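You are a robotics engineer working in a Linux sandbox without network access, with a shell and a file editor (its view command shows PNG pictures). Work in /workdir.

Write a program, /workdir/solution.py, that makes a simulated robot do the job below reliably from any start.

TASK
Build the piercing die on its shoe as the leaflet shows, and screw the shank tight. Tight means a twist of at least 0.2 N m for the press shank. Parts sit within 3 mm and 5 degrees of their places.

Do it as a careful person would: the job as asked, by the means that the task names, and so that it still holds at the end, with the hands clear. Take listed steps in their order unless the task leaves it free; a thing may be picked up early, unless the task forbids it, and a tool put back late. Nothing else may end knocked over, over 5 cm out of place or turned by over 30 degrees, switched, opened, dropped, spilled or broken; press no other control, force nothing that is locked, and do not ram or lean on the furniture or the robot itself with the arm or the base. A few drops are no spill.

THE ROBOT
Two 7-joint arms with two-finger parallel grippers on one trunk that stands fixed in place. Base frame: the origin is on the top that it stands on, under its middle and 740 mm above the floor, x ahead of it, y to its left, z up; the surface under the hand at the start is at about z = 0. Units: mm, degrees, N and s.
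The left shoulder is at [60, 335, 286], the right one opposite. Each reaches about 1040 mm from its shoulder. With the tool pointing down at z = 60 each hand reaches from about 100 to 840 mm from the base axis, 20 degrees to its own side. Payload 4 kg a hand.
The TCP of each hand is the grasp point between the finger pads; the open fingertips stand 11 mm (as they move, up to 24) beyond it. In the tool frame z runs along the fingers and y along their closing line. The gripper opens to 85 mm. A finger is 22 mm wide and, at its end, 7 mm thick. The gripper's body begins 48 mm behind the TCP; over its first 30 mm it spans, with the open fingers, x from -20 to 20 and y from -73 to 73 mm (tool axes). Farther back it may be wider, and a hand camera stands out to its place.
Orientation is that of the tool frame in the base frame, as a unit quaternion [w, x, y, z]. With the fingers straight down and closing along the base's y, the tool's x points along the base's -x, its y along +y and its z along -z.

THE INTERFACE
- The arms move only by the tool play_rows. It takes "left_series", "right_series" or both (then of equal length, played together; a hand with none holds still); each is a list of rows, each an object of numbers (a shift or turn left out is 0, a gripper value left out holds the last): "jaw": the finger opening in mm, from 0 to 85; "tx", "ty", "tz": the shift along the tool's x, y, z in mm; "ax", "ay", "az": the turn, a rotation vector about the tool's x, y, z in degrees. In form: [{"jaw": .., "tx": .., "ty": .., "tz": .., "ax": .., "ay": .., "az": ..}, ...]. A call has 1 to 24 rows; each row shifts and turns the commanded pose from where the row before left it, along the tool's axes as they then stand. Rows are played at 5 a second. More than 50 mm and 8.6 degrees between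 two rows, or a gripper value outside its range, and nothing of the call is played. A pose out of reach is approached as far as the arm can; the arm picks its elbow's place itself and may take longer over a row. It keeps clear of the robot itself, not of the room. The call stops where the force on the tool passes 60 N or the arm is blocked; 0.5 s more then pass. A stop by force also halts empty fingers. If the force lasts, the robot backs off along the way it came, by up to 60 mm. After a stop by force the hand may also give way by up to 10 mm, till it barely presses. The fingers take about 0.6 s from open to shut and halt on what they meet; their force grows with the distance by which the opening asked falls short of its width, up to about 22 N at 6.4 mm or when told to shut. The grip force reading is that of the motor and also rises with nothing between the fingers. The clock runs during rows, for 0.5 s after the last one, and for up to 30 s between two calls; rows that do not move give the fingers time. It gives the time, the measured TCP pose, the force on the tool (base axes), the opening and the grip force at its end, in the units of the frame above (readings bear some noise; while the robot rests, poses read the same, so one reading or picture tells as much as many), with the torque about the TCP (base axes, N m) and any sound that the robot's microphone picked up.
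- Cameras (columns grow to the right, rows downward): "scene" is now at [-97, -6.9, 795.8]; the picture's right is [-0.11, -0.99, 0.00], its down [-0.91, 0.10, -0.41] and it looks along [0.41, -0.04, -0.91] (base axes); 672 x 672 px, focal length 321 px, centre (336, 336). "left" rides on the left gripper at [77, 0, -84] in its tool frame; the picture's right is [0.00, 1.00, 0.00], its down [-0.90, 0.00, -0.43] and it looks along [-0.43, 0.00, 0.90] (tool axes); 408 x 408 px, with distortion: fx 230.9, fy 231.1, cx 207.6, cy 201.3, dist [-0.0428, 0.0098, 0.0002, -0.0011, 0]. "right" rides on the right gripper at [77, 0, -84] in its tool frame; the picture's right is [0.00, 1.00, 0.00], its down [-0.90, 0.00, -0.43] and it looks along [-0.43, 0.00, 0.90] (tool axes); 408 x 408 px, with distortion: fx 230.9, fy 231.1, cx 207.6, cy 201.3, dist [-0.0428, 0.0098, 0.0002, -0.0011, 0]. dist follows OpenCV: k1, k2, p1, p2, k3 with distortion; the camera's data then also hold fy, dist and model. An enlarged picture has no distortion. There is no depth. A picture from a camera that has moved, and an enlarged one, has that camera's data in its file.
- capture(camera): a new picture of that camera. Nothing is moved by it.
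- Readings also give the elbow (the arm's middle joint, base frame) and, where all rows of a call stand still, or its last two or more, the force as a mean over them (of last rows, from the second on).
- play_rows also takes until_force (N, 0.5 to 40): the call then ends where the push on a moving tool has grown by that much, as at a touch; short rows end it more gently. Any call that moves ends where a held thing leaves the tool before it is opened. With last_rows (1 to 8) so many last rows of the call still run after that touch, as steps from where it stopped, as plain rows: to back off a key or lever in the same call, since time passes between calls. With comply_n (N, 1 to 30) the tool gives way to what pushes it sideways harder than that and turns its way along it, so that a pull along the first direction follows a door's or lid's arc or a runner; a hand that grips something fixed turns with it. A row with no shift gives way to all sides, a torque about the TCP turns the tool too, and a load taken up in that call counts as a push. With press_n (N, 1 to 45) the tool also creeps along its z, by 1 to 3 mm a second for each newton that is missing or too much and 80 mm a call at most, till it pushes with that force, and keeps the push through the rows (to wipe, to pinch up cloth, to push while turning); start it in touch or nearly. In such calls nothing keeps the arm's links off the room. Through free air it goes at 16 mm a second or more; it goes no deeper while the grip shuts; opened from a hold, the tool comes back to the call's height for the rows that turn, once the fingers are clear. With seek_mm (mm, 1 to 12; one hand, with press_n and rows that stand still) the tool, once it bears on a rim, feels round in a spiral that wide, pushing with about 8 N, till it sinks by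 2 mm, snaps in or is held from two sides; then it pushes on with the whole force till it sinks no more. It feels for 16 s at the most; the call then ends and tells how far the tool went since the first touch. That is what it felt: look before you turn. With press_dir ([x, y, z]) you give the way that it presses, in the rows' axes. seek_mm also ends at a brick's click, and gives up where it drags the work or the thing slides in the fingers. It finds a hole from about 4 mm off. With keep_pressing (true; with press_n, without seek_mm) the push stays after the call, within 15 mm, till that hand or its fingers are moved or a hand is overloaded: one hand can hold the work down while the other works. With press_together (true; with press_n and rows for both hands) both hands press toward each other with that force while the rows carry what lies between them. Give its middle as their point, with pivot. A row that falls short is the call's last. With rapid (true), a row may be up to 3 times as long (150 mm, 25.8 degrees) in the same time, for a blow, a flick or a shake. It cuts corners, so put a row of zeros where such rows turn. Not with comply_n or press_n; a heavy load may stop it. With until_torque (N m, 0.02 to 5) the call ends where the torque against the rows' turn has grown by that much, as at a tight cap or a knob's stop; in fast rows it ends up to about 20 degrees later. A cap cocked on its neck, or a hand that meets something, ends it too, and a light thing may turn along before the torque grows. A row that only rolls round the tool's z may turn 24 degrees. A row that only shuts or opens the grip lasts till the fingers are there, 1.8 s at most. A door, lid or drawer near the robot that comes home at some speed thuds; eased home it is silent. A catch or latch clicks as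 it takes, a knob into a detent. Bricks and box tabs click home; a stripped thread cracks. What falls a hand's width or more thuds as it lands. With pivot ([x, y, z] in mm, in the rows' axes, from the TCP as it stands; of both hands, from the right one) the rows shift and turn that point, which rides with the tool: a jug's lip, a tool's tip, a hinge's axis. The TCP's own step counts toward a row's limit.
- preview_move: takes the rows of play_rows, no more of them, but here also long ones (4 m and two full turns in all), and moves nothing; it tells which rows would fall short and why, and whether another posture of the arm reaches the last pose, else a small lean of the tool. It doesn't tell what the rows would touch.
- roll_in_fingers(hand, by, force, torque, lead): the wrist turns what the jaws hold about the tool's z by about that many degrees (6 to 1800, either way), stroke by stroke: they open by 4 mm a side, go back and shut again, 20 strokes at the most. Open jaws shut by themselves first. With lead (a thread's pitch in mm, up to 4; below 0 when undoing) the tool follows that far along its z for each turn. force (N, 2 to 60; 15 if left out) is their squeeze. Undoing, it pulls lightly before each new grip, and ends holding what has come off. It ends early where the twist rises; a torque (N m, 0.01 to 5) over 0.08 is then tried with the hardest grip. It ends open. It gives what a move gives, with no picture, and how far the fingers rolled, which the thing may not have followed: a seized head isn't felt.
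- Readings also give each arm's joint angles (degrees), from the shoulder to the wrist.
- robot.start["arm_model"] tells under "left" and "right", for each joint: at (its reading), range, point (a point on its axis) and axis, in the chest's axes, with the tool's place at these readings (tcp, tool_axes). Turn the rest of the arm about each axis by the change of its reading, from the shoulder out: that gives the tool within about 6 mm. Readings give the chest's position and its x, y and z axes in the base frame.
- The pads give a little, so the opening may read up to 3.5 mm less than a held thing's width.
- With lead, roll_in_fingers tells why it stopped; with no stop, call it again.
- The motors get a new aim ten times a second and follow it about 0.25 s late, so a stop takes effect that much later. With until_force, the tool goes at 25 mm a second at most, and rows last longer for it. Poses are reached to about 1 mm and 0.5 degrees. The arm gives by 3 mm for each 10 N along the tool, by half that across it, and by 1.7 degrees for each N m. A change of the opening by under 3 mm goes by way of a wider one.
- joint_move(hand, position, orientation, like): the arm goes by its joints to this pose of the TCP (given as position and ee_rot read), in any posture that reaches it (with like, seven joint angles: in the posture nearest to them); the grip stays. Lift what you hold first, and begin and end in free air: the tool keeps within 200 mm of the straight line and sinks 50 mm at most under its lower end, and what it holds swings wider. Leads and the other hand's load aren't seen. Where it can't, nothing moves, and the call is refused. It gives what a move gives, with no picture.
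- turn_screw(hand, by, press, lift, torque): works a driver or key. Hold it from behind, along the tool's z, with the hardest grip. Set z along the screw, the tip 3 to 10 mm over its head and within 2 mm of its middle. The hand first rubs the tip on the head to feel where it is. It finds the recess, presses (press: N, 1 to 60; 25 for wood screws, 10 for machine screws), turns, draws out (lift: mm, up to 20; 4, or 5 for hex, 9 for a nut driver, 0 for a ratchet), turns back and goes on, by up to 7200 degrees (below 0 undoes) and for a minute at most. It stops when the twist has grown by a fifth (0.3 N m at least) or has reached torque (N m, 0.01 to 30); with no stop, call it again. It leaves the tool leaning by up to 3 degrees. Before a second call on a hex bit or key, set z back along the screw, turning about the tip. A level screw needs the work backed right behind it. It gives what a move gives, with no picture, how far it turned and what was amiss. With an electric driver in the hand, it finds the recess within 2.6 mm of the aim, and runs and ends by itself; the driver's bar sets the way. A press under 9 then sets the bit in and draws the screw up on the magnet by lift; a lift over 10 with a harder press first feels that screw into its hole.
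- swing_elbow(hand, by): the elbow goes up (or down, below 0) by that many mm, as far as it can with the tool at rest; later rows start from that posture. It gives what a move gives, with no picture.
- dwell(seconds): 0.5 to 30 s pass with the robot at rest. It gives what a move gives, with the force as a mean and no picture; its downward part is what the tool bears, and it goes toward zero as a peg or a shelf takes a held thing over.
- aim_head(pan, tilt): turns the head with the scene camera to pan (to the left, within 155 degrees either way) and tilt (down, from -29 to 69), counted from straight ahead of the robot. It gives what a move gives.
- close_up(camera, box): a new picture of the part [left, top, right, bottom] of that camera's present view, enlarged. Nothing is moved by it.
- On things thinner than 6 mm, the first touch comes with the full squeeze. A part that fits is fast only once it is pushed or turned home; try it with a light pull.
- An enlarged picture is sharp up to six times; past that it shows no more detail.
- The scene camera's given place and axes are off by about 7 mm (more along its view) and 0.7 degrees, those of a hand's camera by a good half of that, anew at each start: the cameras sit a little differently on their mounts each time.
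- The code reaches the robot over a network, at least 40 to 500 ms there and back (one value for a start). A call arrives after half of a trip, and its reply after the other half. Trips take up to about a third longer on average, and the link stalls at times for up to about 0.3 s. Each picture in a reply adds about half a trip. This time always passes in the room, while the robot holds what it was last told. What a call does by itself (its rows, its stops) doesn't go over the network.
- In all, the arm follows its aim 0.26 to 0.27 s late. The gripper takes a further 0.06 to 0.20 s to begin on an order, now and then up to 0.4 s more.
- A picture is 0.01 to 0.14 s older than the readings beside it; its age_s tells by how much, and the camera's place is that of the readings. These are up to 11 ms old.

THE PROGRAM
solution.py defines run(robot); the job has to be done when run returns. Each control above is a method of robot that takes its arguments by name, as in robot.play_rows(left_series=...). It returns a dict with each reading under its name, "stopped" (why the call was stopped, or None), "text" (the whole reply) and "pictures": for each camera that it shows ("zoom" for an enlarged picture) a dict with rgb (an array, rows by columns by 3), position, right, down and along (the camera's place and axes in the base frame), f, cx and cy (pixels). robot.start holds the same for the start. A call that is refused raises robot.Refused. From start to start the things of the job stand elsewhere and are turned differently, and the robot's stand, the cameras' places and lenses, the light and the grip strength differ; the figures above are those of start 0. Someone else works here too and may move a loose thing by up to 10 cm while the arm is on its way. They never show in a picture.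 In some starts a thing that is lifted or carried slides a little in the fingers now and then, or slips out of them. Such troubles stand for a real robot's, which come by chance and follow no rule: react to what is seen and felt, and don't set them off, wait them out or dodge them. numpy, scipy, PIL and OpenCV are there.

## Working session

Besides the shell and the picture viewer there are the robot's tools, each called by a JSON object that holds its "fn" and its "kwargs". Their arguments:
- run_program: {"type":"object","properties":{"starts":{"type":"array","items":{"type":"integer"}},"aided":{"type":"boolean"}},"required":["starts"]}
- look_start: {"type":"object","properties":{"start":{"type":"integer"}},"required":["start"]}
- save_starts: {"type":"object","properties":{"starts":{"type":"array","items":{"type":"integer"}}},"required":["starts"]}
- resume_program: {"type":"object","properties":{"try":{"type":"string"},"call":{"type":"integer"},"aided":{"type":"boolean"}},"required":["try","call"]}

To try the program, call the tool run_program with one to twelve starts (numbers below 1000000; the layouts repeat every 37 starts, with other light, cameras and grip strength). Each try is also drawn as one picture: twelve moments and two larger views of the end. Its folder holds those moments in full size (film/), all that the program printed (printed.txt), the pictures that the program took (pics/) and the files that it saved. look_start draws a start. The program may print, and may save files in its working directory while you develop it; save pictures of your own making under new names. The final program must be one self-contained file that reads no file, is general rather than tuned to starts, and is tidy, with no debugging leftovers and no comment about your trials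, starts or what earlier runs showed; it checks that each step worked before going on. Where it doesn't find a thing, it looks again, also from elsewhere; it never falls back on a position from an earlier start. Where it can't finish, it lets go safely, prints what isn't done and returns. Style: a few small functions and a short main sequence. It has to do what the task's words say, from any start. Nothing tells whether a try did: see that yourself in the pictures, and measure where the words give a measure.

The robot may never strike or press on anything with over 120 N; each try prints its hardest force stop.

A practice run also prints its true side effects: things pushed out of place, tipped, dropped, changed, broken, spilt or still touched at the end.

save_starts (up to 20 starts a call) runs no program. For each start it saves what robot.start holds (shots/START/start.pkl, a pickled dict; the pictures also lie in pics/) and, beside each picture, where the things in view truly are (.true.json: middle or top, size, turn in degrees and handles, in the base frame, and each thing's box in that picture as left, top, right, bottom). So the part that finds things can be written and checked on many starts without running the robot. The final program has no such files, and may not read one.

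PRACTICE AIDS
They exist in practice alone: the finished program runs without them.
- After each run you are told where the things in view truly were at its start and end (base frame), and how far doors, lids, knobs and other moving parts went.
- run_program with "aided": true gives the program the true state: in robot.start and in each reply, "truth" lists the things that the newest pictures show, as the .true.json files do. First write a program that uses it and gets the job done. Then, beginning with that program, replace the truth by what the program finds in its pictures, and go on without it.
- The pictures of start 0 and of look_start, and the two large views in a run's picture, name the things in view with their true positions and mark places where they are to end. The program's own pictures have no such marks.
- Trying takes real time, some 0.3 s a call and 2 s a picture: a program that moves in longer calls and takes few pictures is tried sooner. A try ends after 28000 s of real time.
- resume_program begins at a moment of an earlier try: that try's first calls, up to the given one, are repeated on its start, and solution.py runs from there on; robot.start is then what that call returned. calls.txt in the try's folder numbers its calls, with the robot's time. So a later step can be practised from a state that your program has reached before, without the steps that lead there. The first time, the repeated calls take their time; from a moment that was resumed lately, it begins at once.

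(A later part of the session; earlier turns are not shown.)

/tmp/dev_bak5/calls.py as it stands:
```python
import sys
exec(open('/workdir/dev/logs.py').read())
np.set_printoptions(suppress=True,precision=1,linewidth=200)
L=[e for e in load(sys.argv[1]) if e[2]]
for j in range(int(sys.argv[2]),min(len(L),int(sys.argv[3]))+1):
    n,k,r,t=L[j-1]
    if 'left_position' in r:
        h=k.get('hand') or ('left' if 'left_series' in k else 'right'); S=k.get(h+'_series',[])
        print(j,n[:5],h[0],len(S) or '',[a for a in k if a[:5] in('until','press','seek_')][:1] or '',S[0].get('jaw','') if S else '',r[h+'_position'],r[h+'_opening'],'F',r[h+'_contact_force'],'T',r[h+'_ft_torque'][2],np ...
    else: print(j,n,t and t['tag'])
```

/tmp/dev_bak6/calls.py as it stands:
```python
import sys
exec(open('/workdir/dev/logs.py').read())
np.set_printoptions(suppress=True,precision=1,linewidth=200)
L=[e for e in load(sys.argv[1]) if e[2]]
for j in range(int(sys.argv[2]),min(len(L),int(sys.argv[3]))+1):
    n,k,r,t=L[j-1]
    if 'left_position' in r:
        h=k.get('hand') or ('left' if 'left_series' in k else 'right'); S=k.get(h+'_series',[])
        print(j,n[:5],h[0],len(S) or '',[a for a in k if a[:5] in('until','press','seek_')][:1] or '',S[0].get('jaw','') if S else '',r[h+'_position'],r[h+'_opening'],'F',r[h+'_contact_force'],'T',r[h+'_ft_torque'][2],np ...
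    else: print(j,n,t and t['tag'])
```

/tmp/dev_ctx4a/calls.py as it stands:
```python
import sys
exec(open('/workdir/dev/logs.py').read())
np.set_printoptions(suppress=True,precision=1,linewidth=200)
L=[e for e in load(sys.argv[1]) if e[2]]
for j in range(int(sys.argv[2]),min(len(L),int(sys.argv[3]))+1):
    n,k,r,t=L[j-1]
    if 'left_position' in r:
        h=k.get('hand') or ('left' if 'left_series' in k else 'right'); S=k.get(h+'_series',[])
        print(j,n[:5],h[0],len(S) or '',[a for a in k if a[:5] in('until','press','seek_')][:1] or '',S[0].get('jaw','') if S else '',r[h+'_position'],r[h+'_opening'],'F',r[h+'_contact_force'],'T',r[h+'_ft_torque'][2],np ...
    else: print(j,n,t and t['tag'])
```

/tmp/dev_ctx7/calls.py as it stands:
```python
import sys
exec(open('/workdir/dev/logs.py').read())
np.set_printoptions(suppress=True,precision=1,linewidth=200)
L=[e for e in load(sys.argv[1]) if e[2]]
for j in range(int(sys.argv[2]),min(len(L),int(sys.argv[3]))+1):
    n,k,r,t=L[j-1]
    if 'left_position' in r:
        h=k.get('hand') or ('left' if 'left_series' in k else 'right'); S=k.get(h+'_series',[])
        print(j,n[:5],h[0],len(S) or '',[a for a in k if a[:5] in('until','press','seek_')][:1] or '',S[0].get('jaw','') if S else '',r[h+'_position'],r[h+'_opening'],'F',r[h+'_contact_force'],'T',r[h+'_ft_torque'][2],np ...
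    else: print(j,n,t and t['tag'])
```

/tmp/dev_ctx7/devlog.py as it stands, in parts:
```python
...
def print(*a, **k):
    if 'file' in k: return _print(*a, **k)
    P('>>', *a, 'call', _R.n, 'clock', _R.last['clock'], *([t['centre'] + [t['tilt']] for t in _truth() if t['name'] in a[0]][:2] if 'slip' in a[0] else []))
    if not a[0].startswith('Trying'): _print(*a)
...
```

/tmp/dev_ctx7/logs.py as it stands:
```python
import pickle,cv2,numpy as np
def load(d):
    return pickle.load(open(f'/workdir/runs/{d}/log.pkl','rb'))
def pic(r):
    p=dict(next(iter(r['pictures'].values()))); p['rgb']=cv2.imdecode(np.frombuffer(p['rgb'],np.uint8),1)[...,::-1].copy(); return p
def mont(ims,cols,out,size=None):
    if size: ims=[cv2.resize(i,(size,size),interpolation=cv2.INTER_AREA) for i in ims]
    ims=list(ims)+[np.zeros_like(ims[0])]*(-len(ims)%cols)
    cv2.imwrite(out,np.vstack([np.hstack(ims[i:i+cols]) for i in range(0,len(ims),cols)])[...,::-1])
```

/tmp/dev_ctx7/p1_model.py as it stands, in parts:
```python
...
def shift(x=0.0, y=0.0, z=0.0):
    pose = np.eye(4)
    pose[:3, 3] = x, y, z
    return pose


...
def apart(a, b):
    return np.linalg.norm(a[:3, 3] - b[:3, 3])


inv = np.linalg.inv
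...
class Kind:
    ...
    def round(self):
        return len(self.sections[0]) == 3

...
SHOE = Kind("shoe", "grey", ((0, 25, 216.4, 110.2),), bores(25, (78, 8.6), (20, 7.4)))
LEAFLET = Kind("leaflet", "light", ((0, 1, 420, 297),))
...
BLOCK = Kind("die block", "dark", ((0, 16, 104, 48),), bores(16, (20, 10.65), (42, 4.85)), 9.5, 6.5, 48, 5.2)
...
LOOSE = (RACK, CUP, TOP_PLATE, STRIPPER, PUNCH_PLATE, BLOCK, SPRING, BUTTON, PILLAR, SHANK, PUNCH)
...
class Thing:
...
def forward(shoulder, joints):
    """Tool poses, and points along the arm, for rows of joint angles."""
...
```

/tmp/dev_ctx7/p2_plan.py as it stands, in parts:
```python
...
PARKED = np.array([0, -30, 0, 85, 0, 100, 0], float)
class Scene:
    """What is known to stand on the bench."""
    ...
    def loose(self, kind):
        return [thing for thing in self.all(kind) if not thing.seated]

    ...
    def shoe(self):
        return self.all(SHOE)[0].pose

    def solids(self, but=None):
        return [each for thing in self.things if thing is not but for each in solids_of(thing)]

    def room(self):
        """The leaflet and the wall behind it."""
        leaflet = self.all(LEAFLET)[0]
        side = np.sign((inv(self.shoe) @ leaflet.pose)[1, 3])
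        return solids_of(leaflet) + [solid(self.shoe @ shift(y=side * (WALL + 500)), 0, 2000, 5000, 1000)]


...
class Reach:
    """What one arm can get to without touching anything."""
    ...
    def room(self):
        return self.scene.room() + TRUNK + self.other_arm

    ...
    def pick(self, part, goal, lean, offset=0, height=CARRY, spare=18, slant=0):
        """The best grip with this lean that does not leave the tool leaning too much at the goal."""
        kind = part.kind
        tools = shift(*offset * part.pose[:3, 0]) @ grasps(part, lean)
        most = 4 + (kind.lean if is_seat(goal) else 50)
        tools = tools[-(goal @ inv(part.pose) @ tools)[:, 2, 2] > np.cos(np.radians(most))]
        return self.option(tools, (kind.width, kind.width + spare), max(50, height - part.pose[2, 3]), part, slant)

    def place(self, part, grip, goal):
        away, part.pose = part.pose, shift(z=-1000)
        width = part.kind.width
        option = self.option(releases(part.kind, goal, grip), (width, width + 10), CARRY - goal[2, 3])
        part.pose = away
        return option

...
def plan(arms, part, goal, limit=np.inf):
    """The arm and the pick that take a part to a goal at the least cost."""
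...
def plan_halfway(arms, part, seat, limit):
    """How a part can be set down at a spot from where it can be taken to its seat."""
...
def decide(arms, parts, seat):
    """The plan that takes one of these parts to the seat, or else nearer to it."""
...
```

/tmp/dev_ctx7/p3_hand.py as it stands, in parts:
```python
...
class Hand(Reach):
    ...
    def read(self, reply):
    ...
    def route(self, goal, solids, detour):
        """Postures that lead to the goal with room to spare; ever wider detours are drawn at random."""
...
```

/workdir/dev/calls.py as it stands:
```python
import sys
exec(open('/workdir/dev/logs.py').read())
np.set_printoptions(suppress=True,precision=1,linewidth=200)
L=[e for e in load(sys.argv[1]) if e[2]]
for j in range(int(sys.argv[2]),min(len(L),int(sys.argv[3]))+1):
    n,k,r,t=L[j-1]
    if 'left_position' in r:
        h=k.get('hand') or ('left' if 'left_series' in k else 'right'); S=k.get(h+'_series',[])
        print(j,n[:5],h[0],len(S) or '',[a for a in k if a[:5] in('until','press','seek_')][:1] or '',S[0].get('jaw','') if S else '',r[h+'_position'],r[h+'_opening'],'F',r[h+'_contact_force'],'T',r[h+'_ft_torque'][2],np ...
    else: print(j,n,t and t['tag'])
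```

{"fn": "run_program", "kwargs": {"starts": [46,38,57,58,62], "aided": true}}

```text
start 46: the program ran to its end; ended at 743 s after 441 calls; force stops 0; side effects: none; picture: runs/025_start46/film.png
truly, at the start (base frame, mm): guide pillar middle [508.0, 290.0, 74.0], turned -113.0 degrees; die button middle [211.0, 239.0, 8.0], turned -131.0 degrees; die spring middle [251.0, -15.0, 25.0], turned -101.0 degrees; round punch middle [489.0, -2.0, 29.0], turned -38.0 degrees; guide pillar middle [490.0, 248.0, 74.0], turned -113.0 degrees; die button middle [305.0, 4.0, 8.0], turned 172.0 degrees; die spring middle [452.0, -233.0, 25.0], turned 27.0 degrees; round punch middle [241.0, 57.0, 29.0], turned 169.0 degrees; die block middle [337.0, 118.0, 8.0], turned -159.0 degrees; stripper bridge middle [290.0, 317.0, 7.0], turned 70.0 degrees; punch plate middle [208.0, -387.0, 8.0], turned -67.0 degrees; top plate middle [177.0, -148.0, 8.0], turned 12.0 degrees; press shank middle [432.0, -283.0, 34.0], turned 170.0 degrees; leaflet middle [624.0, -90.0, 133.0], turned -90.0 degrees; shank holder middle [475.0, -350.0, 17.0], turned -90.0 degrees; pillar holder middle [484.0, 234.0, 17.0], turned -113.0 degrees
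truly, at the end (base frame, mm): guide pillar middle [390.0, -168.0, 66.0], turned 157.0 degrees; die spring middle [390.0, -12.0, 55.0], turned -83.0 degrees; round punch middle [390.0, -70.0, 78.0], turned -55.0 degrees; guide pillar middle [390.0, -12.0, 66.0], turned -113.0 degrees; die button middle [390.0, -70.0, 33.0], turned 76.0 degrees; die spring middle [390.0, -168.0, 55.0], turned 14.0 degrees; round punch middle [390.0, -110.0, 78.0], turned 166.0 degrees; die block middle [390.0, -90.0, 33.0], turned 90.0 degrees; stripper bridge middle [390.0, -90.0, 48.0], turned 90.0 degrees; punch plate middle [390.0, -90.0, 88.0], turned -90.0 degrees; top plate middle [390.0, -90.0, 104.0], turned 90.0 degrees; press shank middle [390.0, -90.0, 120.0], turned -160.0 degrees; leaflet middle [624.0, -90.0, 133.0], turned -90.0 degrees; shank holder middle [475.0, -350.0, 17.0], turned -90.0 degrees; pillar holder middle [484.0, 234.0, 17.0], turned -113.0 degrees
The die is built and its shank is tight.

start 38: the program ran to its end; ended at 814 s after 463 calls; force stops 0; side effects: none; picture: runs/025_start38/film.png
truly, at the start (base frame, mm): guide pillar middle [413.0, 414.0, 74.0], turned -109.0 degrees; die button middle [222.0, 25.0, 8.0], turned 92.0 degrees; die spring middle [258.0, -149.0, 25.0], turned -28.0 degrees; round punch middle [308.0, 64.0, 29.0], turned -155.0 degrees; guide pillar middle [399.0, 371.0, 74.0], turned -109.0 degrees; die button middle [487.0, 57.0, 8.0], turned -163.0 degrees; die spring middle [241.0, 137.0, 25.0], turned -32.0 degrees; round punch middle [360.0, 168.0, 29.0], turned -161.0 degrees; die block middle [163.0, 219.0, 8.0], turned -93.0 degrees; stripper bridge middle [646.0, 355.0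, 7.0], turned -93.0 degrees; punch plate middle [203.0, -284.0, 8.0], turned -62.0 degrees; top plate middle [334.0, -251.0, 8.0], turned -83.0 degrees; press shank middle [230.0, -94.0, 34.0], turned -3.0 degrees; leaflet middle [616.0, 47.0, 133.0], turned -91.0 degrees; pillar holder middle [394.0, 357.0, 17.0], turned -109.0 degrees; shank holder middle [475.0, -250.0, 17.0], turned -90.0 degrees
truly, at the end (base frame, mm): guide pillar middle [390.0, -68.0, 66.0], turned -168.0 degrees; die spring middle [390.0, -68.0, 55.0], turned -23.0 degrees; guide pillar middle [390.0, 88.0, 66.0], turned -124.0 degrees; die button middle [390.0, 30.0, 33.0], turned 135.0 degrees; die spring middle [391.0, 87.0, 55.0], turned -1.0 degrees; round punch middle [390.0, -10.0, 78.0], turned -167.0 degrees; die block middle [390.0, 10.0, 33.0], turned -90.0 degrees; stripper bridge middle [390.0, 10.0, 48.0], turned -90.0 degrees; punch plate middle [390.0, 10.0, 88.0], turned -90.0 degrees; top plate middle [390.0, 10.0, 104.0], turned -90.0 degrees; press shank middle [390.0, 10.0, 120.0], turned -16.0 degrees; leaflet middle [616.0, 47.0, 133.0], turned -91.0 degrees; shank holder middle [475.0, -250.0, 17.0], turned -90.0 degrees; pillar holder middle [394.0, 357.0, 17.0], turned -109.0 degrees
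The die is built and its shank is tight.

start 57: the program ran to its end; ended at 846 s after 505 calls; force stops 0; side effects: none; picture: runs/025_start57/film.png
truly, at the start (base frame, mm): guide pillar middle [398.0, 229.0, 74.0], turned -101.0 degrees; die button middle [234.0, -165.0, 8.0], turned -118.0 degrees; die spring middle [168.0, 78.0, 25.0], turned -99.0 degrees; round punch middle [216.0, -126.0, 29.0], turned -123.0 degrees; guide pillar middle [389.0, 185.0, 74.0], turned -101.0 degrees; die button middle [427.0, 0.0, 8.0], turned 99.0 degrees; die spring middle [188.0, -238.0, 25.0], turned -166.0 degrees; round punch middle [168.0, -52.0, 29.0], turned -49.0 degrees; die block middle [256.0, 46.0, 8.0], turned 110.0 degrees; stripper bridge middle [287.0, 196.0, 7.0], turned -83.0 degrees; punch plate middle [210.0, -502.0, 8.0], turned -100.0 degrees; top plate middle [487.0, -514.0, 8.0], turned 24.0 degrees; press shank middle [414.0, -191.0, 34.0], turned -77.0 degrees; pillar holder middle [386.0, 170.0, 17.0], turned -101.0 degrees; leaflet middle [574.0, -140.0, 133.0], turned -90.0 degrees; shank holder middle [425.0, -400.0, 17.0], turned -90.0 degrees
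truly, at the end (base frame, mm): guide pillar middle [340.0, -218.0, 66.0], turned -72.0 degrees; guide pillar middle [340.0, -62.0, 66.0], turned -86.0 degrees; die button middle [340.0, -160.0, 33.0], turned 110.0 degrees; die block middle [340.0, -140.0, 33.0], turned 90.0 degrees; stripper bridge middle [340.0, -140.0, 48.0], turned -90.0 degrees; punch plate middle [340.0, -140.0, 88.0], turned 90.0 degrees; top plate middle [340.0, -140.0, 104.0], turned 90.0 degrees; press shank middle [340.0, -140.0, 120.0], turned -73.0 degrees; leaflet middle [574.0, -140.0, 133.0], turned -90.0 degrees; shank holder middle [425.0, -400.0, 17.0], turned -90.0 degrees; pillar holder middle [386.0, 170.0, 17.0], turned -101.0 degrees
The die is built and its shank is tight.

start 58: the program ran to its end; ended at 214 s after 69 calls; force stops 0; side effects: none; picture: runs/025_start58/film.png
truly, at the start (base frame, mm): guide pillar middle [207.0, 108.0, 74.0], turned -42.0 degrees; die button middle [113.0, -108.0, 8.0], turned -76.0 degrees; die spring middle [252.0, -308.0, 25.0], turned -36.0 degrees; round punch middle [479.0, -116.0, 29.0], turned -131.0 degrees; guide pillar middle [241.0, 78.0, 74.0], turned -42.0 degrees; die button middle [266.0, -201.0, 8.0], turned -99.0 degrees; die spring middle [423.0, -33.0, 25.0], turned 147.0 degrees; round punch middle [334.0, 136.0, 29.0], turned 1.0 degrees; die block middle [-13.0, -131.0, 8.0], turned -162.0 degrees; stripper bridge middle [145.0, 215.0, 7.0], turned -80.0 degrees; punch plate middle [319.0, -418.0, 8.0], turned 26.0 degrees; top plate middle [598.0, -455.0, 8.0], turned -45.0 degrees; press shank middle [590.0, -334.0, 34.0], turned 58.0 degrees; leaflet middle [575.0, 24.0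, 133.0], turned -45.0 degrees; pillar holder middle [252.0, 68.0, 17.0], turned -42.0 degrees; shank holder middle [654.0, -265.0, 17.0], turned -45.0 degrees
truly, at the end (base frame, mm): guide pillar middle [207.0, 108.0, 74.0], turned -42.0 degrees; die button middle [113.0, -108.0, 8.0], turned -76.0 degrees; die spring middle [252.0, -308.0, 25.0], turned -36.0 degrees; round punch middle [479.0, -116.0, 29.0], turned -131.0 degrees; guide pillar middle [241.0, 78.0, 74.0], turned -42.0 degrees; die button middle [266.0, -201.0, 8.0], turned -99.0 degrees; die spring middle [423.0, -33.0, 25.0], turned 147.0 degrees; round punch middle [334.0, 136.0, 29.0], turned 1.0 degrees; die block middle [-13.0, -131.0, 8.0], turned -162.0 degrees; stripper bridge middle [145.0, 215.0, 7.0], turned -80.0 degrees; punch plate middle [319.0, -418.0, 8.0], turned 26.0 degrees; top plate middle [598.0, -455.0, 8.0], turned -45.0 degrees; press shank middle [590.0, -334.0, 34.0], turned 58.0 degrees
Stopped: the die block could not be seated. Not done: die block, die button, die button, stripper bridge, guide pillar, guide pillar, die spring, die spring, punch plate, round punch, round punch, top plate, press shank, tightening the shank

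start 62: the program ran to its end; ended at 879 s after 440 calls; force stops 0; side effects: none; picture: runs/025_start62/film.png
truly, at the start (base frame, mm): guide pillar middle [535.0, 189.0, 74.0], turned -113.0 degrees; die button middle [305.0, -88.0, 8.0], turned -106.0 degrees; die spring middle [472.0, -61.0, 25.0], turned -5.0 degrees; round punch middle [500.0, 220.0, 29.0], turned -56.0 degrees; guide pillar middle [517.0, 148.0, 74.0], turned -113.0 degrees; die button middle [229.0, 54.0, 8.0], turned -58.0 degrees; die spring middle [138.0, -114.0, 25.0], turned -101.0 degrees; round punch middle [323.0, 32.0, 29.0], turned -135.0 degrees; die block middle [182.0, -284.0, 8.0], turned -135.0 degrees; stripper bridge middle [333.0, 211.0, 7.0], turned 150.0 degrees; punch plate middle [245.0, -439.0, 8.0], turned 5.0 degrees; top plate middle [473.0, -565.0, 8.0], turned 162.0 degrees; press shank middle [251.0, -143.0, 34.0], turned 41.0 degrees; pillar holder middle [511.0, 134.0, 17.0], turned -113.0 degrees; leaflet middle [624.0, -190.0, 133.0], turned -90.0 degrees; shank holder middle [475.0, -450.0, 17.0], turned -90.0 degrees
truly, at the end (base frame, mm): guide pillar middle [390.0, -268.0, 66.0], turned -68.0 degrees; die spring middle [389.0, -112.0, 55.0], turned 9.0 degrees; round punch middle [390.0, -210.0, 78.0], turned -147.0 degrees; guide pillar middle [390.0, -112.0, 66.0], turned -82.0 degrees; die spring middle [390.0, -269.0, 55.0], turned -105.0 degrees; round punch middle [390.0, -170.0, 78.0], turned 180.0 degrees; die block middle [390.0, -190.0, 33.0], turned -90.0 degrees; stripper bridge middle [390.0, -190.0, 48.0], turned 90.0 degrees; punch plate middle [390.0, -190.0, 88.0], turned 90.0 degrees; top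 plate middle [390.0, -190.0, 104.0], turned -90.0 degrees; press shank middle [390.0, -190.0, 120.0], turned 13.0 degrees; leaflet middle [624.0, -190.0, 133.0], turned -90.0 degrees; shank holder middle [475.0, -450.0, 17.0], turned -90.0 degrees; pillar holder middle [511.0, 134.0, 17.0], turned -113.0 degrees
The die is built and its shank is tight.
```

```bash
cd /workdir; cut -c1-260 runs/025_start58/out.txt | awk '!s[substr($0,1,90)]++' | head -40; python3 dev/calls.py 025_start58 50 70 j | cut -c1-220; for s in 46 38 57 62; do echo == $s; grep -v "^plan" runs/025_start$s/out.txt | cut -c1-150 | head -24; done
```

```text
ready shoe [ 410.6 -141.3] yaw 135.1 [-1.   2.1 -6.   0.1  0.4  0.5] [-2.  -2.2  4.5  0.7 -0.  -0.1] [-2.9 -0.6  0.7 -0.2 -0.3  0. ] clock 78.4
FIND die block call 47
  found; lacks [] call 55 clock 92.3
>> Trying again: the left arm finds no free way. call 56 clock 118.2
>> Trying again: the left arm finds no free way. call 57 clock 126.2
>> Trying again: the left arm finds no free way. call 58 clock 132.9
>> Trying again: the left arm finds no free way. call 59 clock 140.2
>> Trying again: the left arm finds no free way. call 60 clock 147.3
>> Trying again: the left arm finds no free way. call 61 clock 155.2
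>> Trying again: the left arm finds no free way. call 62 clock 162.2
>> Trying again: the left arm finds no free way. call 63 clock 169.5
>> Trying again: the left arm finds no free way. call 64 clock 176.3
>> Trying again: the left arm finds no free way. call 65 clock 184.4
>> Trying again: the left arm finds no free way. call 66 clock 192.6
>> Trying again: the left arm finds no free way. call 67 clock 200.1
>> Trying again: the left arm finds no free way. call 68 clock 206.7
>> Trying again: the left arm finds no free way. call 69 clock 213.7
>> Stopped: the die block could not be seated. Not done: die block, die button, die button, stripper bridge, guide pillar, guide pillar, die spring, die spring, punch plate, round punch, round punch, top plate, press shank, tightening the shank call 69 clock 2
50 close_up find
51 close_up find
52 close_up find
53 close_up find
54 close_up find
55 close_up find
56 play_ l 1  66.0 [238.1, 331.5, 550.0] 66.4 F [0.1, -0.1, -0.2] T -0.01 [  0 -30   1  85   0 100   1] 
57 play_ l 1  66.0 [238.1, 331.5, 550.0] 66.4 F [0.7, -0.8, 0.2] T 0.01 [  0 -30   1  85   0 100   1] 
58 play_ l 1  66.0 [238.1, 331.5, 550.0] 66.4 F [-0.2, 0.1, 0.0] T 0.01 [  0 -30   1  85   0 100   1] 
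59 play_ l 1  66.0 [238.1, 331.5, 550.0] 66.4 F [0.5, -0.3, -0.2] T -0.04 [  0 -30   1  85   0 100   1] 
60 play_ l 1  66.0 [238.1, 331.5, 550.0] 66.4 F [0.3, -0.6, 0.0] T 0.01 [  0 -30   1  85   0 100   1] 
61 play_ l 1  66.0 [238.1, 331.5, 550.0] 66.4 F [0.2, 0.9, -0.6] T -0.01 [  0 -30   1  85   0 100   1] 
62 play_ l 1  66.0 [238.1, 331.5, 550.0] 66.4 F [0.1, 0.4, 0.0] T -0.03 [  0 -30   1  85   0 100   1] 
63 play_ l 1  66.0 [238.1, 331.5, 550.0] 66.4 F [1.2, 0.3, -0.9] T 0.0 [  0 -30   1  85   0 100   1] 
64 play_ l 1  66.0 [238.1, 331.5, 550.0] 66.4 F [-0.5, -0.5, 0.6] T 0.04 [  0 -30   1  85   0 100   1] 
65 play_ l 1  66.0 [238.1, 331.5, 550.0] 66.4 F [-1.0, 0.1, -0.1] T 0.02 [  0 -30   1  85   0 100   1] 
66 play_ l 1  66.0 [238.1, 331.5, 550.0] 66.4 F [0.0, 0.9, 0.9] T -0.01 [  0 -30   1  85   0 100   1] 
67 play_ l 1  66.0 [238.1, 331.5, 550.0] 66.4 F [0.5, 0.1, 0.2] T 0.0 [  0 -30   1  85   0 100   1] 
68 play_ l 1  66.0 [238.1, 331.5, 550.0] 66.4 F [-0.6, 0.3, 0.0] T 0.0 [  0 -30   1  85   0 100   1] 
69 play_ l 1  66.0 [238.1, 331.5, 550.0] 66.4 F [0.4, 0.5, -0.4] T 0.02 [  0 -30   1  85   0 100   1] 
== 46
ready shoe [389.9 -90.2] yaw 90.0 [ 2.6  1.3 11.4 -0.1 -1.   0.5] [ 0.6 -0.9 -7.7  0.1  0.  -0. ] [ 0.3 -0.3 -5.9 -0.3 -0.1 -0.2] clock 75.4
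FIND die block call 45
  found; lacks [] call 53 clock 88.7
   stop 438 roll_in_fingers the twist at the wrist rose to the torque asked for
>> The die is built and its shank is tight. call 440 clock 742.4
== 38
ready shoe [390.6   9.5] yaw 90.0 [-3.   5.1  4.5  0.2  0.4  0.3] [ 3.7 -2.9  6.5 -0.4 -0.   0.2] [-1.4 -2.2  0.6  0.4 -0.1 -0.3] clock 77.8
FIND die block call 47
  found; lacks ['round punch'] call 55 clock 91.6
   NEW round punch [260.9 138.3   0. ] up err [-47.1  74.3  -0.5] 0 call 59
   OFF round punch [260.9 138.3   0. ] [-47.1  74.3  -0.5] call 89
   GONE round punch [260.9 138.3   0. ] err [-47.1  74.3  -0.5] call 119
   NEW round punch [308.8  64.    0. ] up err [ 0.8 -0.  -0.5] 0 call 119
   locate 4 guide pillar m 0.65 err [ 1.9 -1.3  0. ] call 220
   locate 4 press shank m 0.58 err [ 0.9 -0.3  0. ] call 433
   pushed press shank -0.9
   stop 460 roll_in_fingers the twist at the wrist rose to the torque asked for
>> The die is built and its shank is tight. call 462 clock 812.1
== 57
ready shoe [ 340.  -140.3] yaw 90.1 [ 2.1 -3.5 -8.  -0.  -0.5  0.3] [ 0.8 -0.2 -4.9 -0.   0.1  0. ] [  1.3  -1.4 -10.2   0.1   0.1   0. ] clock 72.1
FIND die block call 45
  found; lacks ['punch plate'] call 53 clock 84.6
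FIND punch plate call 287
   NEW punch plate [ 209.6 -502.8    0. ] up err [-0.4 -0.8  0. ] 0 call 304
  found; lacks [] call 304 clock 408.4
   held m 0.56 moved [  0.3  -0.2 -10.9] tilt 0.1 err [-0.3  0.4  0.6] 2 call 378
>> Trying again: the press shank slipped out of the fingers. call 433 clock 552.5 [415.0, -190.0, 34.0, 0]
FIND press shank call 434
   NEW press shank [ 195.5 -790.9   14.9] lying -2 err [-185.6 -601.9  -20.3] 0 call 442
  found; lacks [] call 442 clock 557.0
   GONE press shank [ 195.5 -790.9   14.9] err [-185.6 -601.9  -20.3] call 446
>> Trying again: the press shank is not where it was. call 446 clock 580.1
FIND press shank call 446
   NEW press shank [ 397.3 -183.2   25. ] up err [-17.7   6.8  25. ] 0 call 455
  found; lacks [] call 455 clock 591.2
   OFF press shank [ 397.3 -183.2   25. ] [-17.7   6.8  25. ] call 458
>> Trying again: the press shank is not where it was. call 459 clock 609.0
FIND press shank call 459
   NEW press shank [ 415.5 -189.8    0. ] up err [0.5 0.2 0. ] 0 call 467
  found; lacks [] call 467 clock 612.3
   stop 502 roll_in_fingers it turns too hard, or the strokes slip, at about 0.30 N m
>> The die is built and its shank is tight. call 504 clock 845.2
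== 62
ready shoe [ 390.5 -190.3] yaw 90.0 [ 0.3  7.2 -3.6  0.1 -0.3 -0.1] [-0.6 -3.3  3.4  0.2 -0.5 -0.4] [-0.3  2.5  1.3 -0.3  0.2  0.1] clock 85.2
FIND die block call 45
  found; lacks ['punch plate'] call 53 clock 99.5
   NEW punch plate [ 245.  -439.2    0. ] up err [ 0.  -0.2  0. ] 0 call 56
   seek 79 ['the right tool went since the first touch: [-0.2, 0.2, -0.5]']
   seated m 0.86 err [ 1.5 -0.3 -0. ] 0 call 255
   seated m 0.82 err [ 0.5 -1.3 -0.5] 0 call 342
   seated m 0.79 err [ 0.5 -1.3 -0.5] 0 call 371
   locate 4 press shank m 0.59 err [ 0.1 -0.3  0. ] call 413
   stop 437 roll_in_fingers the twist at the wrist rose to the torque asked for
>> The die is built and its shank is tight. call 439 clock 877.0
```

```bash
cd /workdir; export OMP_NUM_THREADS=1; cat /tmp/f1.py; cat dev/mock.py | head -60
```

```text
exec(open('/workdir/dev/vt.py').read())
import json
STEPS = ((BLOCK, 0, 25, 29), (BUTTON, 20, 25, 16), (BUTTON, -20, 25, 16), (STRIPPER, 0, 41, 13),
         (PILLAR, 78, 5, 20), (PILLAR, -78, 5, 20), (SPRING, 78, 30, 97), (SPRING, -78, 30, 97),
         (PUNCH_PLATE, 0, 80, 47), (PUNCH, 20, 49, 47), (PUNCH, -20, 49, 47), (TOP_PLATE, 0, 96, 31), (SHANK, 0, 96, 16))
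def scene_of(n):
    if n<20: T=json.load(open(f'/workdir/shots/{n}/pics/000_scene.true.json'))['things']
    else:
        T=[dict(name=m[1].strip(),centre=eval(m[2]),yaw=float(m[3])) for m in re.finditer(r'([a-z ]+) middle (\[[^\]]*\]), turned (-?[\d.]+)',open(f'/workdir/dev/layouts/{n}.txt').read())]
        for t in T: t['foot_top_z']=[13 if t['name']=='guide pillar' else 0]
    sc=Scene(); sh=true_shoe(T); sc.things=[sh]+[true_thing(t) for t in T]; sc.bench=solid(sh.pose@shift(y=-90),-200,0,1200,800); return sc
def solve(sc,arms,kind,seat,parts):
    out=[]
    for _ in range(5):
        try: b=decide(arms,sorted(parts,key=lambda p:apart(p.pose,seat)),seat)
        except Trouble: return out+['FAIL'],None
        t=b.pick.tool; out.append('%s c%.0f l%.0f%s%s'%('lr'[b.arm.side<0],b.cost,np.degrees(np.arccos(-t[2,2].clip(-1,1)))*np.sign(t[2,0]),'s'*int(b.pick.slant),' DRAG' if b.way is not None else '' if b.goal is seat else ' STAGE'))
        b.part.pose=b.goal
        if b.goal is seat: b.part.seated=True; return out,b
    return out+['LOOP'],None
if sys.argv[1]=='all':
  for n in map(int,sys.argv[2:]):
    sc=scene_of(n); arms=[Reach(1,sc),Reach(-1,sc)]; t0=time.time(); res=[]
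    for kind,x,z,d in STEPS:
        if not sc.loose(kind): continue
        o,b=solve(sc,arms,kind,sc.shoe@shift(x,0,z),sc.loose(kind))
        if b and b.arm is not arms[0]: arms.reverse()
        if len(o)>1 or not b or b.cost>9: res.append((kind.name,o))
    print(n,'%.0fs'%(time.time()-t0),res,flush=True)
elif sys.argv[1]=='near':
  rng=np.random.default_rng(int(sys.argv[2]))
  for _ in range(int(sys.argv[3])):
    while True:
        n=rng.integers(20); sc=scene_of(n); i=rng.choice([0,1,3,6,8,9,11,12]); kind,x,z,d=STEPS[i]
        if not sc.all(kind): continue
        for k,x2,z2,_ in STEPS[:i]:
            if sc.loose(k): p=sc.loose(k)[0]; p.pose=sc.shoe@shift(x2,0,z2); p.seated=True
        part=sc.loose(kind)[0]; c=[(0,0),(60,335),(60,-335)][rng.integers(3)]; ok=False
        for _ in range(50):
            part.pose=shift(*c)@turn(z=rng.uniform(0,360))@shift(rng.uniform(75,200))@turn(z=rng.uniform(0,360)); B=balls_of(kind,np.eye(4))
            e=clearance(part.pose[None],B,[solid(shift(*c),0,300,46)])[0]
            ok=20<e<45 and clearance(part.pose[None],B,sc.solids(but=part)+sc.room())[0]>25 and distance(part.pose[:3,3][None]-[0,0,100],[sc.bench])[0]<-50
            if ok: break
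        if ok: break
    at=part.pose.copy(); t0=time.time(); o,b=solve(sc,[Reach(1,sc),Reach(-1,sc)],kind,sc.shoe@shift(x,0,z),[part])
    print(n,kind.name,c,at[:2,3].round(),round(heading(at)),'gap %.0f'%e,o,'%.0fs'%(time.time()-t0),flush=True)
import sys,pickle,json,os,copy,numpy as np
os.makedirs('/tmp/mock',exist_ok=True); os.chdir('/tmp/mock')
exec(open('/workdir/solution.py').read())
exec(open('/workdir/dev/truth.py').read())
def find_shoe(cell):
    T=cell.robot.start['truth']; sh=true_shoe(T); cell.scene.things=[sh]+[true_thing(t) for t in T if t['name']=='leaflet']; cell.scene.bench=solid(sh.pose@shift(y=-60),-200,0,1300,800); return cell.head.mosaic()[1]
def calibrate(*a): pass
def review(scene,view):
    if len(scene.things)==2: scene.things+=[true_thing(t) for t in _R.start['truth'] if t['name']!='leaflet']
fit=lambda v,k,p,*a,**kw:p
match=lambda *a:1
tint=lambda *a:[1]
class Mock:
    class Refused(Exception): pass
    def __init__(s,n):
        s.start=pickle.load(open(f'/workdir/shots/{n}/start.pkl','rb')); s.T=json.load(open(f'/workdir/shots/{n}/pics/000_scene.true.json'))['things']
        s.start['truth']=copy.deepcopy(s.T); s.st={k:v for k,v in s.start.items() if k!='pictures'}; s.h={n:Hand(s,n,None) for n in('left','right')}; s.held=None; s.t=0
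    def rep(s,**k):
        r=dict(s.st,text='',stopped=None,pictures={},clock=round(s.t))
        for n,h in s.h.items():
            x,y,z,w=Rotation.from_matrix(h.pose[:3,:3]).as_quat(); r.update({n+'_position':h.pose[:3,3].tolist(),n+'_ee_rot':[w,x,y,z],n+'_joint angles':(h.joints*h.signs).tolist(),n+'_opening':h.opening})
        if s.held:
            h,t,g=s.held; p=h.pose@g; t['centre']=(p@shift(z=KINDS[t['name']].height/2))[:3,3].tolist(); t['foot_top_z']=[p[2,3],0]; t['yaw']=heading(p)
        r['truth']=copy.deepcopy(s.T); r.update(k); return r
    def play_rows(s,**k):
        n='left' if 'left_series' in k else 'right'; h=s.h[n]; s.t+=.6+.2*len(k[n+'_series'])
        for r in k[n+'_series']:
            v=[r.get(a,0) for a in('tx','ty','tz','ax','ay','az')]; assert np.linalg.norm(v[:3])<=50 and np.linalg.norm(v[3:])<=8.6; h.pose=h.pose@nudge(v)
            if 'jaw' in r:
                h.opening=r['jaw']; s.held=None
                for t in s.T:
                    if r['jaw']==0 and KINDS[t['name']].width and apart(true_thing(t).pose@shift(z=KINDS[t['name']].grip),h.pose@shift(z=18))<(15 if KINDS[t['name']].round else 55) and (not s.held or t['centre'][2]>s.held[1]['centre'][2]):
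                        s.held=(h,t,inv(h.pose)@true_thing(t).pose); h.opening=KINDS[t['name']].width
        h.joints=inverse(h.shoulder,h.pose[None],h.joints[2])[0][0]
        if 'until_torque' in k: return s.rep(**{n+'_ft_torque':[0,0,.3]})
        return s.rep(stopped='touch' if k.get('until_force')==5 else None)
    def joint_move(s,hand,position,orientation,like):
        h=s.h[hand]; w,x,y,z=orientation; h.pose=shift(*position); h.pose[:3,:3]=Rotation.from_quat([x,y,z,w]).as_matrix(); j=h.signs*like; s.t+=1+np.abs(j-h.joints).max()/22; h.joints=j; return s.rep()
    def capture(s,camera): return s.rep(pictures={camera:s.start['pictures'][camera]})
    def close_up(s,camera,box): return s.rep(pictures={'zoom':s.start['pictures'][camera]})
    def aim_head(s,**k): return s.rep()
    def dwell(s,**k): return s.rep()
    def roll_in_fingers(s,**k): return s.rep(stopped='the twist at the wrist rose to the torque asked for')
run(Mock(int(sys.argv[1]))); print(open('out.txt').read()[-int(sys.argv[2]):])
```

View /workdir/runs/025_start58/film.png

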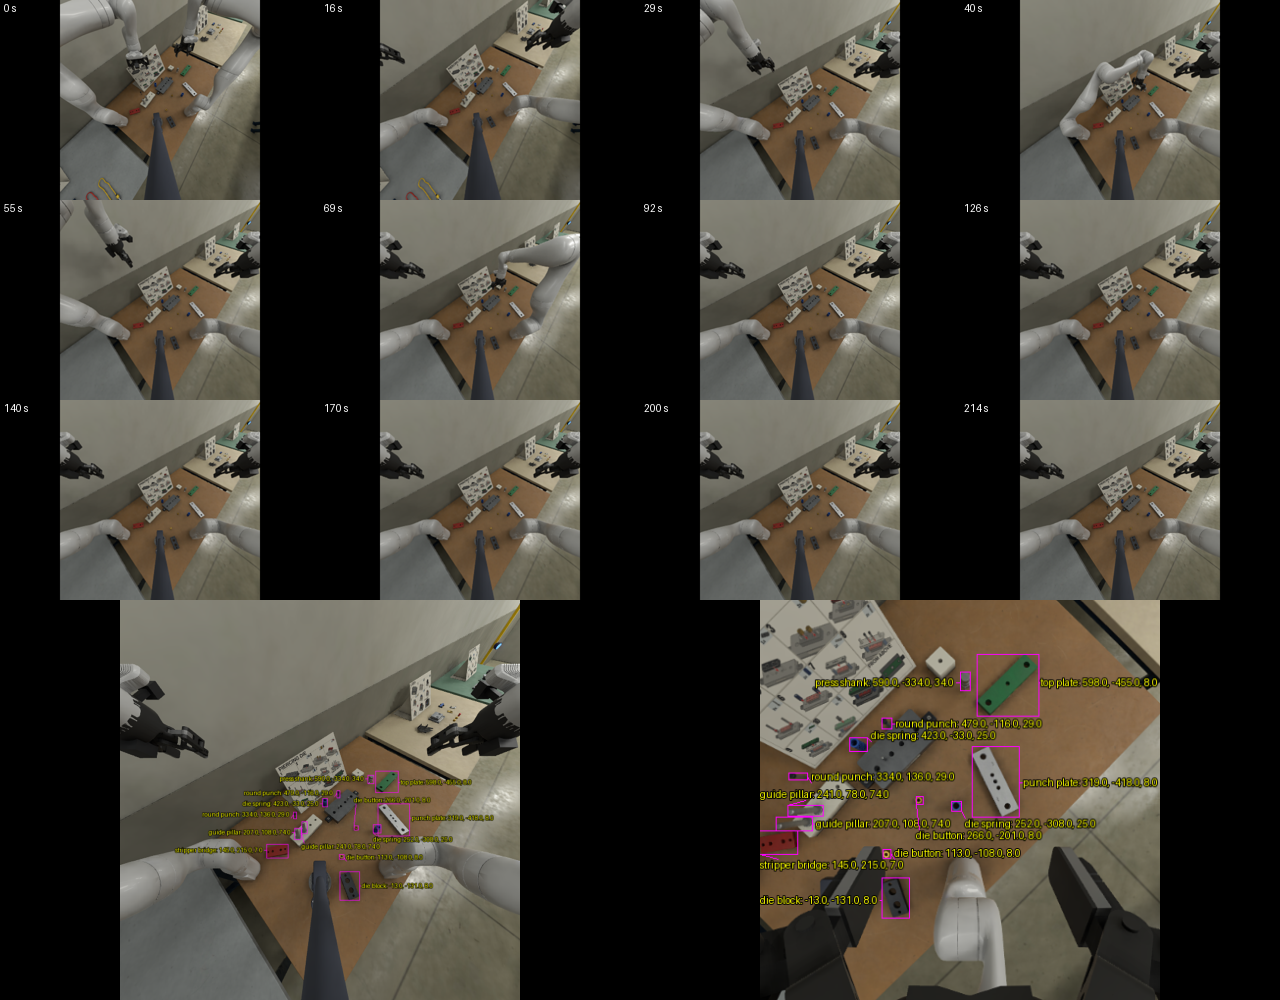

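```bash
cd /workdir; export OMP_NUM_THREADS=1; cat > /tmp/g1.py <<'E'
exec(open('/workdir/dev/vt.py').read()); exec(open('/workdir/dev/p3_hand.py').read())
K={k.name:k for k in LOOSE+(SHOE,LEAFLET)}
L=[e for e in load('025_start58') if e[2]]; t=L[57][3]; bench=[e[3]['bench'] for e in L if e[3] and 'bench' in e[3]][0]
sc=Scene(); sc.things=[Thing(K[n],p,s) for n,p,s in t['things']]; sc.bench=bench
arms=[Reach(-1,sc),Reach(1,sc)]; part=sc.loose(BLOCK)[0]; seat=sc.shoe@shift(0,0,25)
for A in (arms,arms[:1],arms[1:]):
    for lim in (22,np.inf):
        b=plan(A,part,seat,lim)
        if b.arm: print(b.arm.side,b.cost,b.pick.joints,b.pick.tool[:3,3],b.pick.tool[:3,2],b.pick.slant,forward(b.arm.shoulder,b.pick.joints[None])[1][0,[5,-1]].ravel())
        else: print('none')
b=plan_halfway(arms[:1],part,seat,22); print(b.cost, b.goal)
E
python3 /tmp/g1.py; ls dev/layouts
```

```text
1 10.922099638832375 [-134.1   43.2   45.    81.3  -11.2   74.3 -110.3] [ -16.5 -132.7   26.1] [ 0.3  0.1 -0.9] 0 [-140.5  125.2  592.7 -116.9 -166.1  476.9]
1 10.922099638832375 [-134.1   43.2   45.    81.3  -11.2   74.3 -110.3] [ -16.5 -132.7   26.1] [ 0.3  0.1 -0.9] 0 [-140.5  125.2  592.7 -116.9 -166.1  476.9]
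-1 12.25043024403247 [148.8  11.3   0.  129.7 -25.5  62.  -32.8] [ -32.9 -138.1   26.2] [ 0.5  0.2 -0.9] 0 [ -10.6 -289.3  698.6 -179.8 -186.9  454.3]
-1 12.25043024403247 [148.8  11.3   0.  129.7 -25.5  62.  -32.8] [ -32.9 -138.1   26.2] [ 0.5  0.2 -0.9] 0 [ -10.6 -289.3  698.6 -179.8 -186.9  454.3]
1 9.422099638832371 [-134.1   43.2   45.    81.3  -11.2   74.3 -110.3] [ -16.5 -132.7   26.1] [ 0.3  0.1 -0.9] 0 [-140.5  125.2  592.7 -116.9 -166.1  476.9]
1 9.422099638832371 [-134.1   43.2   45.    81.3  -11.2   74.3 -110.3] [ -16.5 -132.7   26.1] [ 0.3  0.1 -0.9] 0 [-140.5  125.2  592.7 -116.9 -166.1  476.9]
18.186742521511327 [[ -0.5  -0.9   0.  287.7]
 [  0.9  -0.5   0.  265.1]
 [  0.    0.    1.    0. ]
 [  0.    0.    0.    1. ]]
20.txt
21.txt
22.txt
23.txt
24.txt
25.txt
```

```bash
cd /workdir; export OMP_NUM_THREADS=1; grep -n "joint_move" runs/020_start21/calls.txt | sed -n 10,22p | cut -c1-250
cat > /tmp/f2.py <<'E'
src=open('/tmp/f1.py').read(); exec(src[:src.index('def solve')]); exec(open('/workdir/dev/p3_hand.py').read())
class H(Hand):
    def __init__(s,side,sc): Reach.__init__(s,side,sc); s.name='lr'[side<0]; s.part=s.grip=None; s.opening=40; s.dice=np.random.default_rng(0)
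def go(h,j,out,what):
    t0=time.time()
    try: r=h.route(j,h.room()+h.scene.solids(but=h.part),0)
    except Trouble: r=None
    if not r: out.append('NOWAY %s %s->%s'%(what,h.joints.round(),j.round()))
    elif time.time()-t0>1.5: out.append('slow %s %.0fs'%(what,time.time()-t0))
    h.joints=j*1
def solve(sc,arms,kind,seat,parts):
    out=[]
    for _ in range(5):
        try: b=decide(arms,sorted(parts,key=lambda p:apart(p.pose,seat)),seat)
        except Trouble: return out+['FAIL'],None
        t=b.pick.tool; out.append('%s c%.0f l%.0f%s%s%s'%('lr'[b.arm.side<0],b.cost,np.degrees(np.arccos(-t[2,2].clip(-1,1)))*np.sign(t[2,0]),'s'*int(b.pick.slant),' DRAG' if b.way is not None else '' if b.goal is seat else ' STAGE',' BEHIND'*int(b.pick.joints[0]*b.arm.side<-100)))
        h=b.arm
        if h is not arms[0]: go(arms[0],PARKED,out,'park'); arms.reverse()
        h.opening=b.pick.jaw; go(h,b.pick.joints,out,'pick')
        if b.way is None:
            h.part,h.grip,h.opening=b.part,inv(t)@b.part.pose,kind.width; go(h,h.place(b.part,h.grip,b.goal).joints,out,'place'); h.part=None
        b.part.pose=b.goal
        if b.goal is seat: b.part.seated=True; return out,b
    return out+['LOOP'],None
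exec(src[src.index("if sys.argv[1]=='all'"):].replace('Reach(','H(').replace("        if b and b.arm is not arms[0]: arms.reverse()\n","").replace("b.cost>9","b.cost>15 or 'BEHIND' in o[0]"))
E
time python3 /tmp/f2.py all $(seq 0 25) | cut -c1-260
```

```text
30:30 51.4 s joint_move
31:31 53.5 s joint_move
32:32 58.6 s joint_move
36:36 64.2 s joint_move
40:40 66.3 s joint_move
44:44 71.8 s joint_move
48:48 84.4 s joint_move
57:57 109.0 s joint_move
58:58 111.8 s joint_move
74:74 131.3 s joint_move
87:87 146.8 s joint_move
101:101 160.7 s joint_move
102:102 163.7 s joint_move
0 3s []
1 8s [('stripper bridge', ['l c9 l-0', 'slow place 2s']), ('punch plate', ['l c7 l30', 'slow place 2s'])]
2 7s [('die button', ['r c7 l30 STAGE', 'l c5 l-0'])]
3 5s []
4 10s [('die block', ['r c10 l30', 'slow place 2s']), ('top plate', ['l c18 l50'])]
5 6s []
6 23s [('top plate', ['r c10 l45 DRAG', 'r c15 l50', 'slow place 2s'])]
7 62s [('die block', ['r c14 l35 DRAG', 'r c7 l20']), ('top plate', ['l c19 l45 DRAG', 'l c17 l35 DRAG', 'l c14 l30'])]
8 8s [('top plate', ['l c21 l50'])]
9 4s []
10 17s [('top plate', ['r c7 l45 DRAG', 'r c11 l50'])]
11 22s [('top plate', ['l c18 l45 DRAG', 'l c15 l30'])]
12 22s [('die block', ['l c8 l35 DRAG', 'l c5 l20']), ('punch plate', ['r c2 l-0', 'slow pick 3s'])]
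13 54s [('top plate', ['r c14 l-58 DRAG', 'r c8 l-35 DRAG', 'r c6 l20'])]
14 76s [('die button', ['l c8 l30 STAGE', 'l c3 l-0']), ('punch plate', ['r c7 l20 DRAG', 'r c2 l10']), ('top plate', ['l c9 l52 DRAG', 'l c6 l35 DRAG', 'r c7 l20'])]
15 5s []
16 16s [('top plate', ['r c24 l-0 DRAG', 'r c3 l-0'])]
17 10s [('top plate', ['l c20 l50'])]
18 11s [('die button', ['l c12 l-40 STAGE', 'l c3 l-0'])]
19 10s []
20 8s [('top plate', ['r c2 l-0', 'slow place 2s'])]
21 14s [('die block', ['l c9 l20 BEHIND', 'NOWAY pick [  0. -30.   0.  85.   0. 100.   0.]->[-134.   43.   45.   82.  -11.   74. -110.]', 'NOWAY place [-134.   43.   45.   82.  -11.   74. -110.]->[-55.  31.   0.  92.   6.  38. -14.]'])]
22 24s [('punch plate', ['l c27 l50 STAGE', 'slow place 2s', 'l c1 l-0']), ('top plate', ['r c14 l50', 'slow place 2s'])]
23 10s [('die button', ['l c6 l-20 STAGE', 'l c3 l-0'])]
24 5s []
25 6s []
real	7m25.473s
user	7m23.218s
sys	0m1.251s
```

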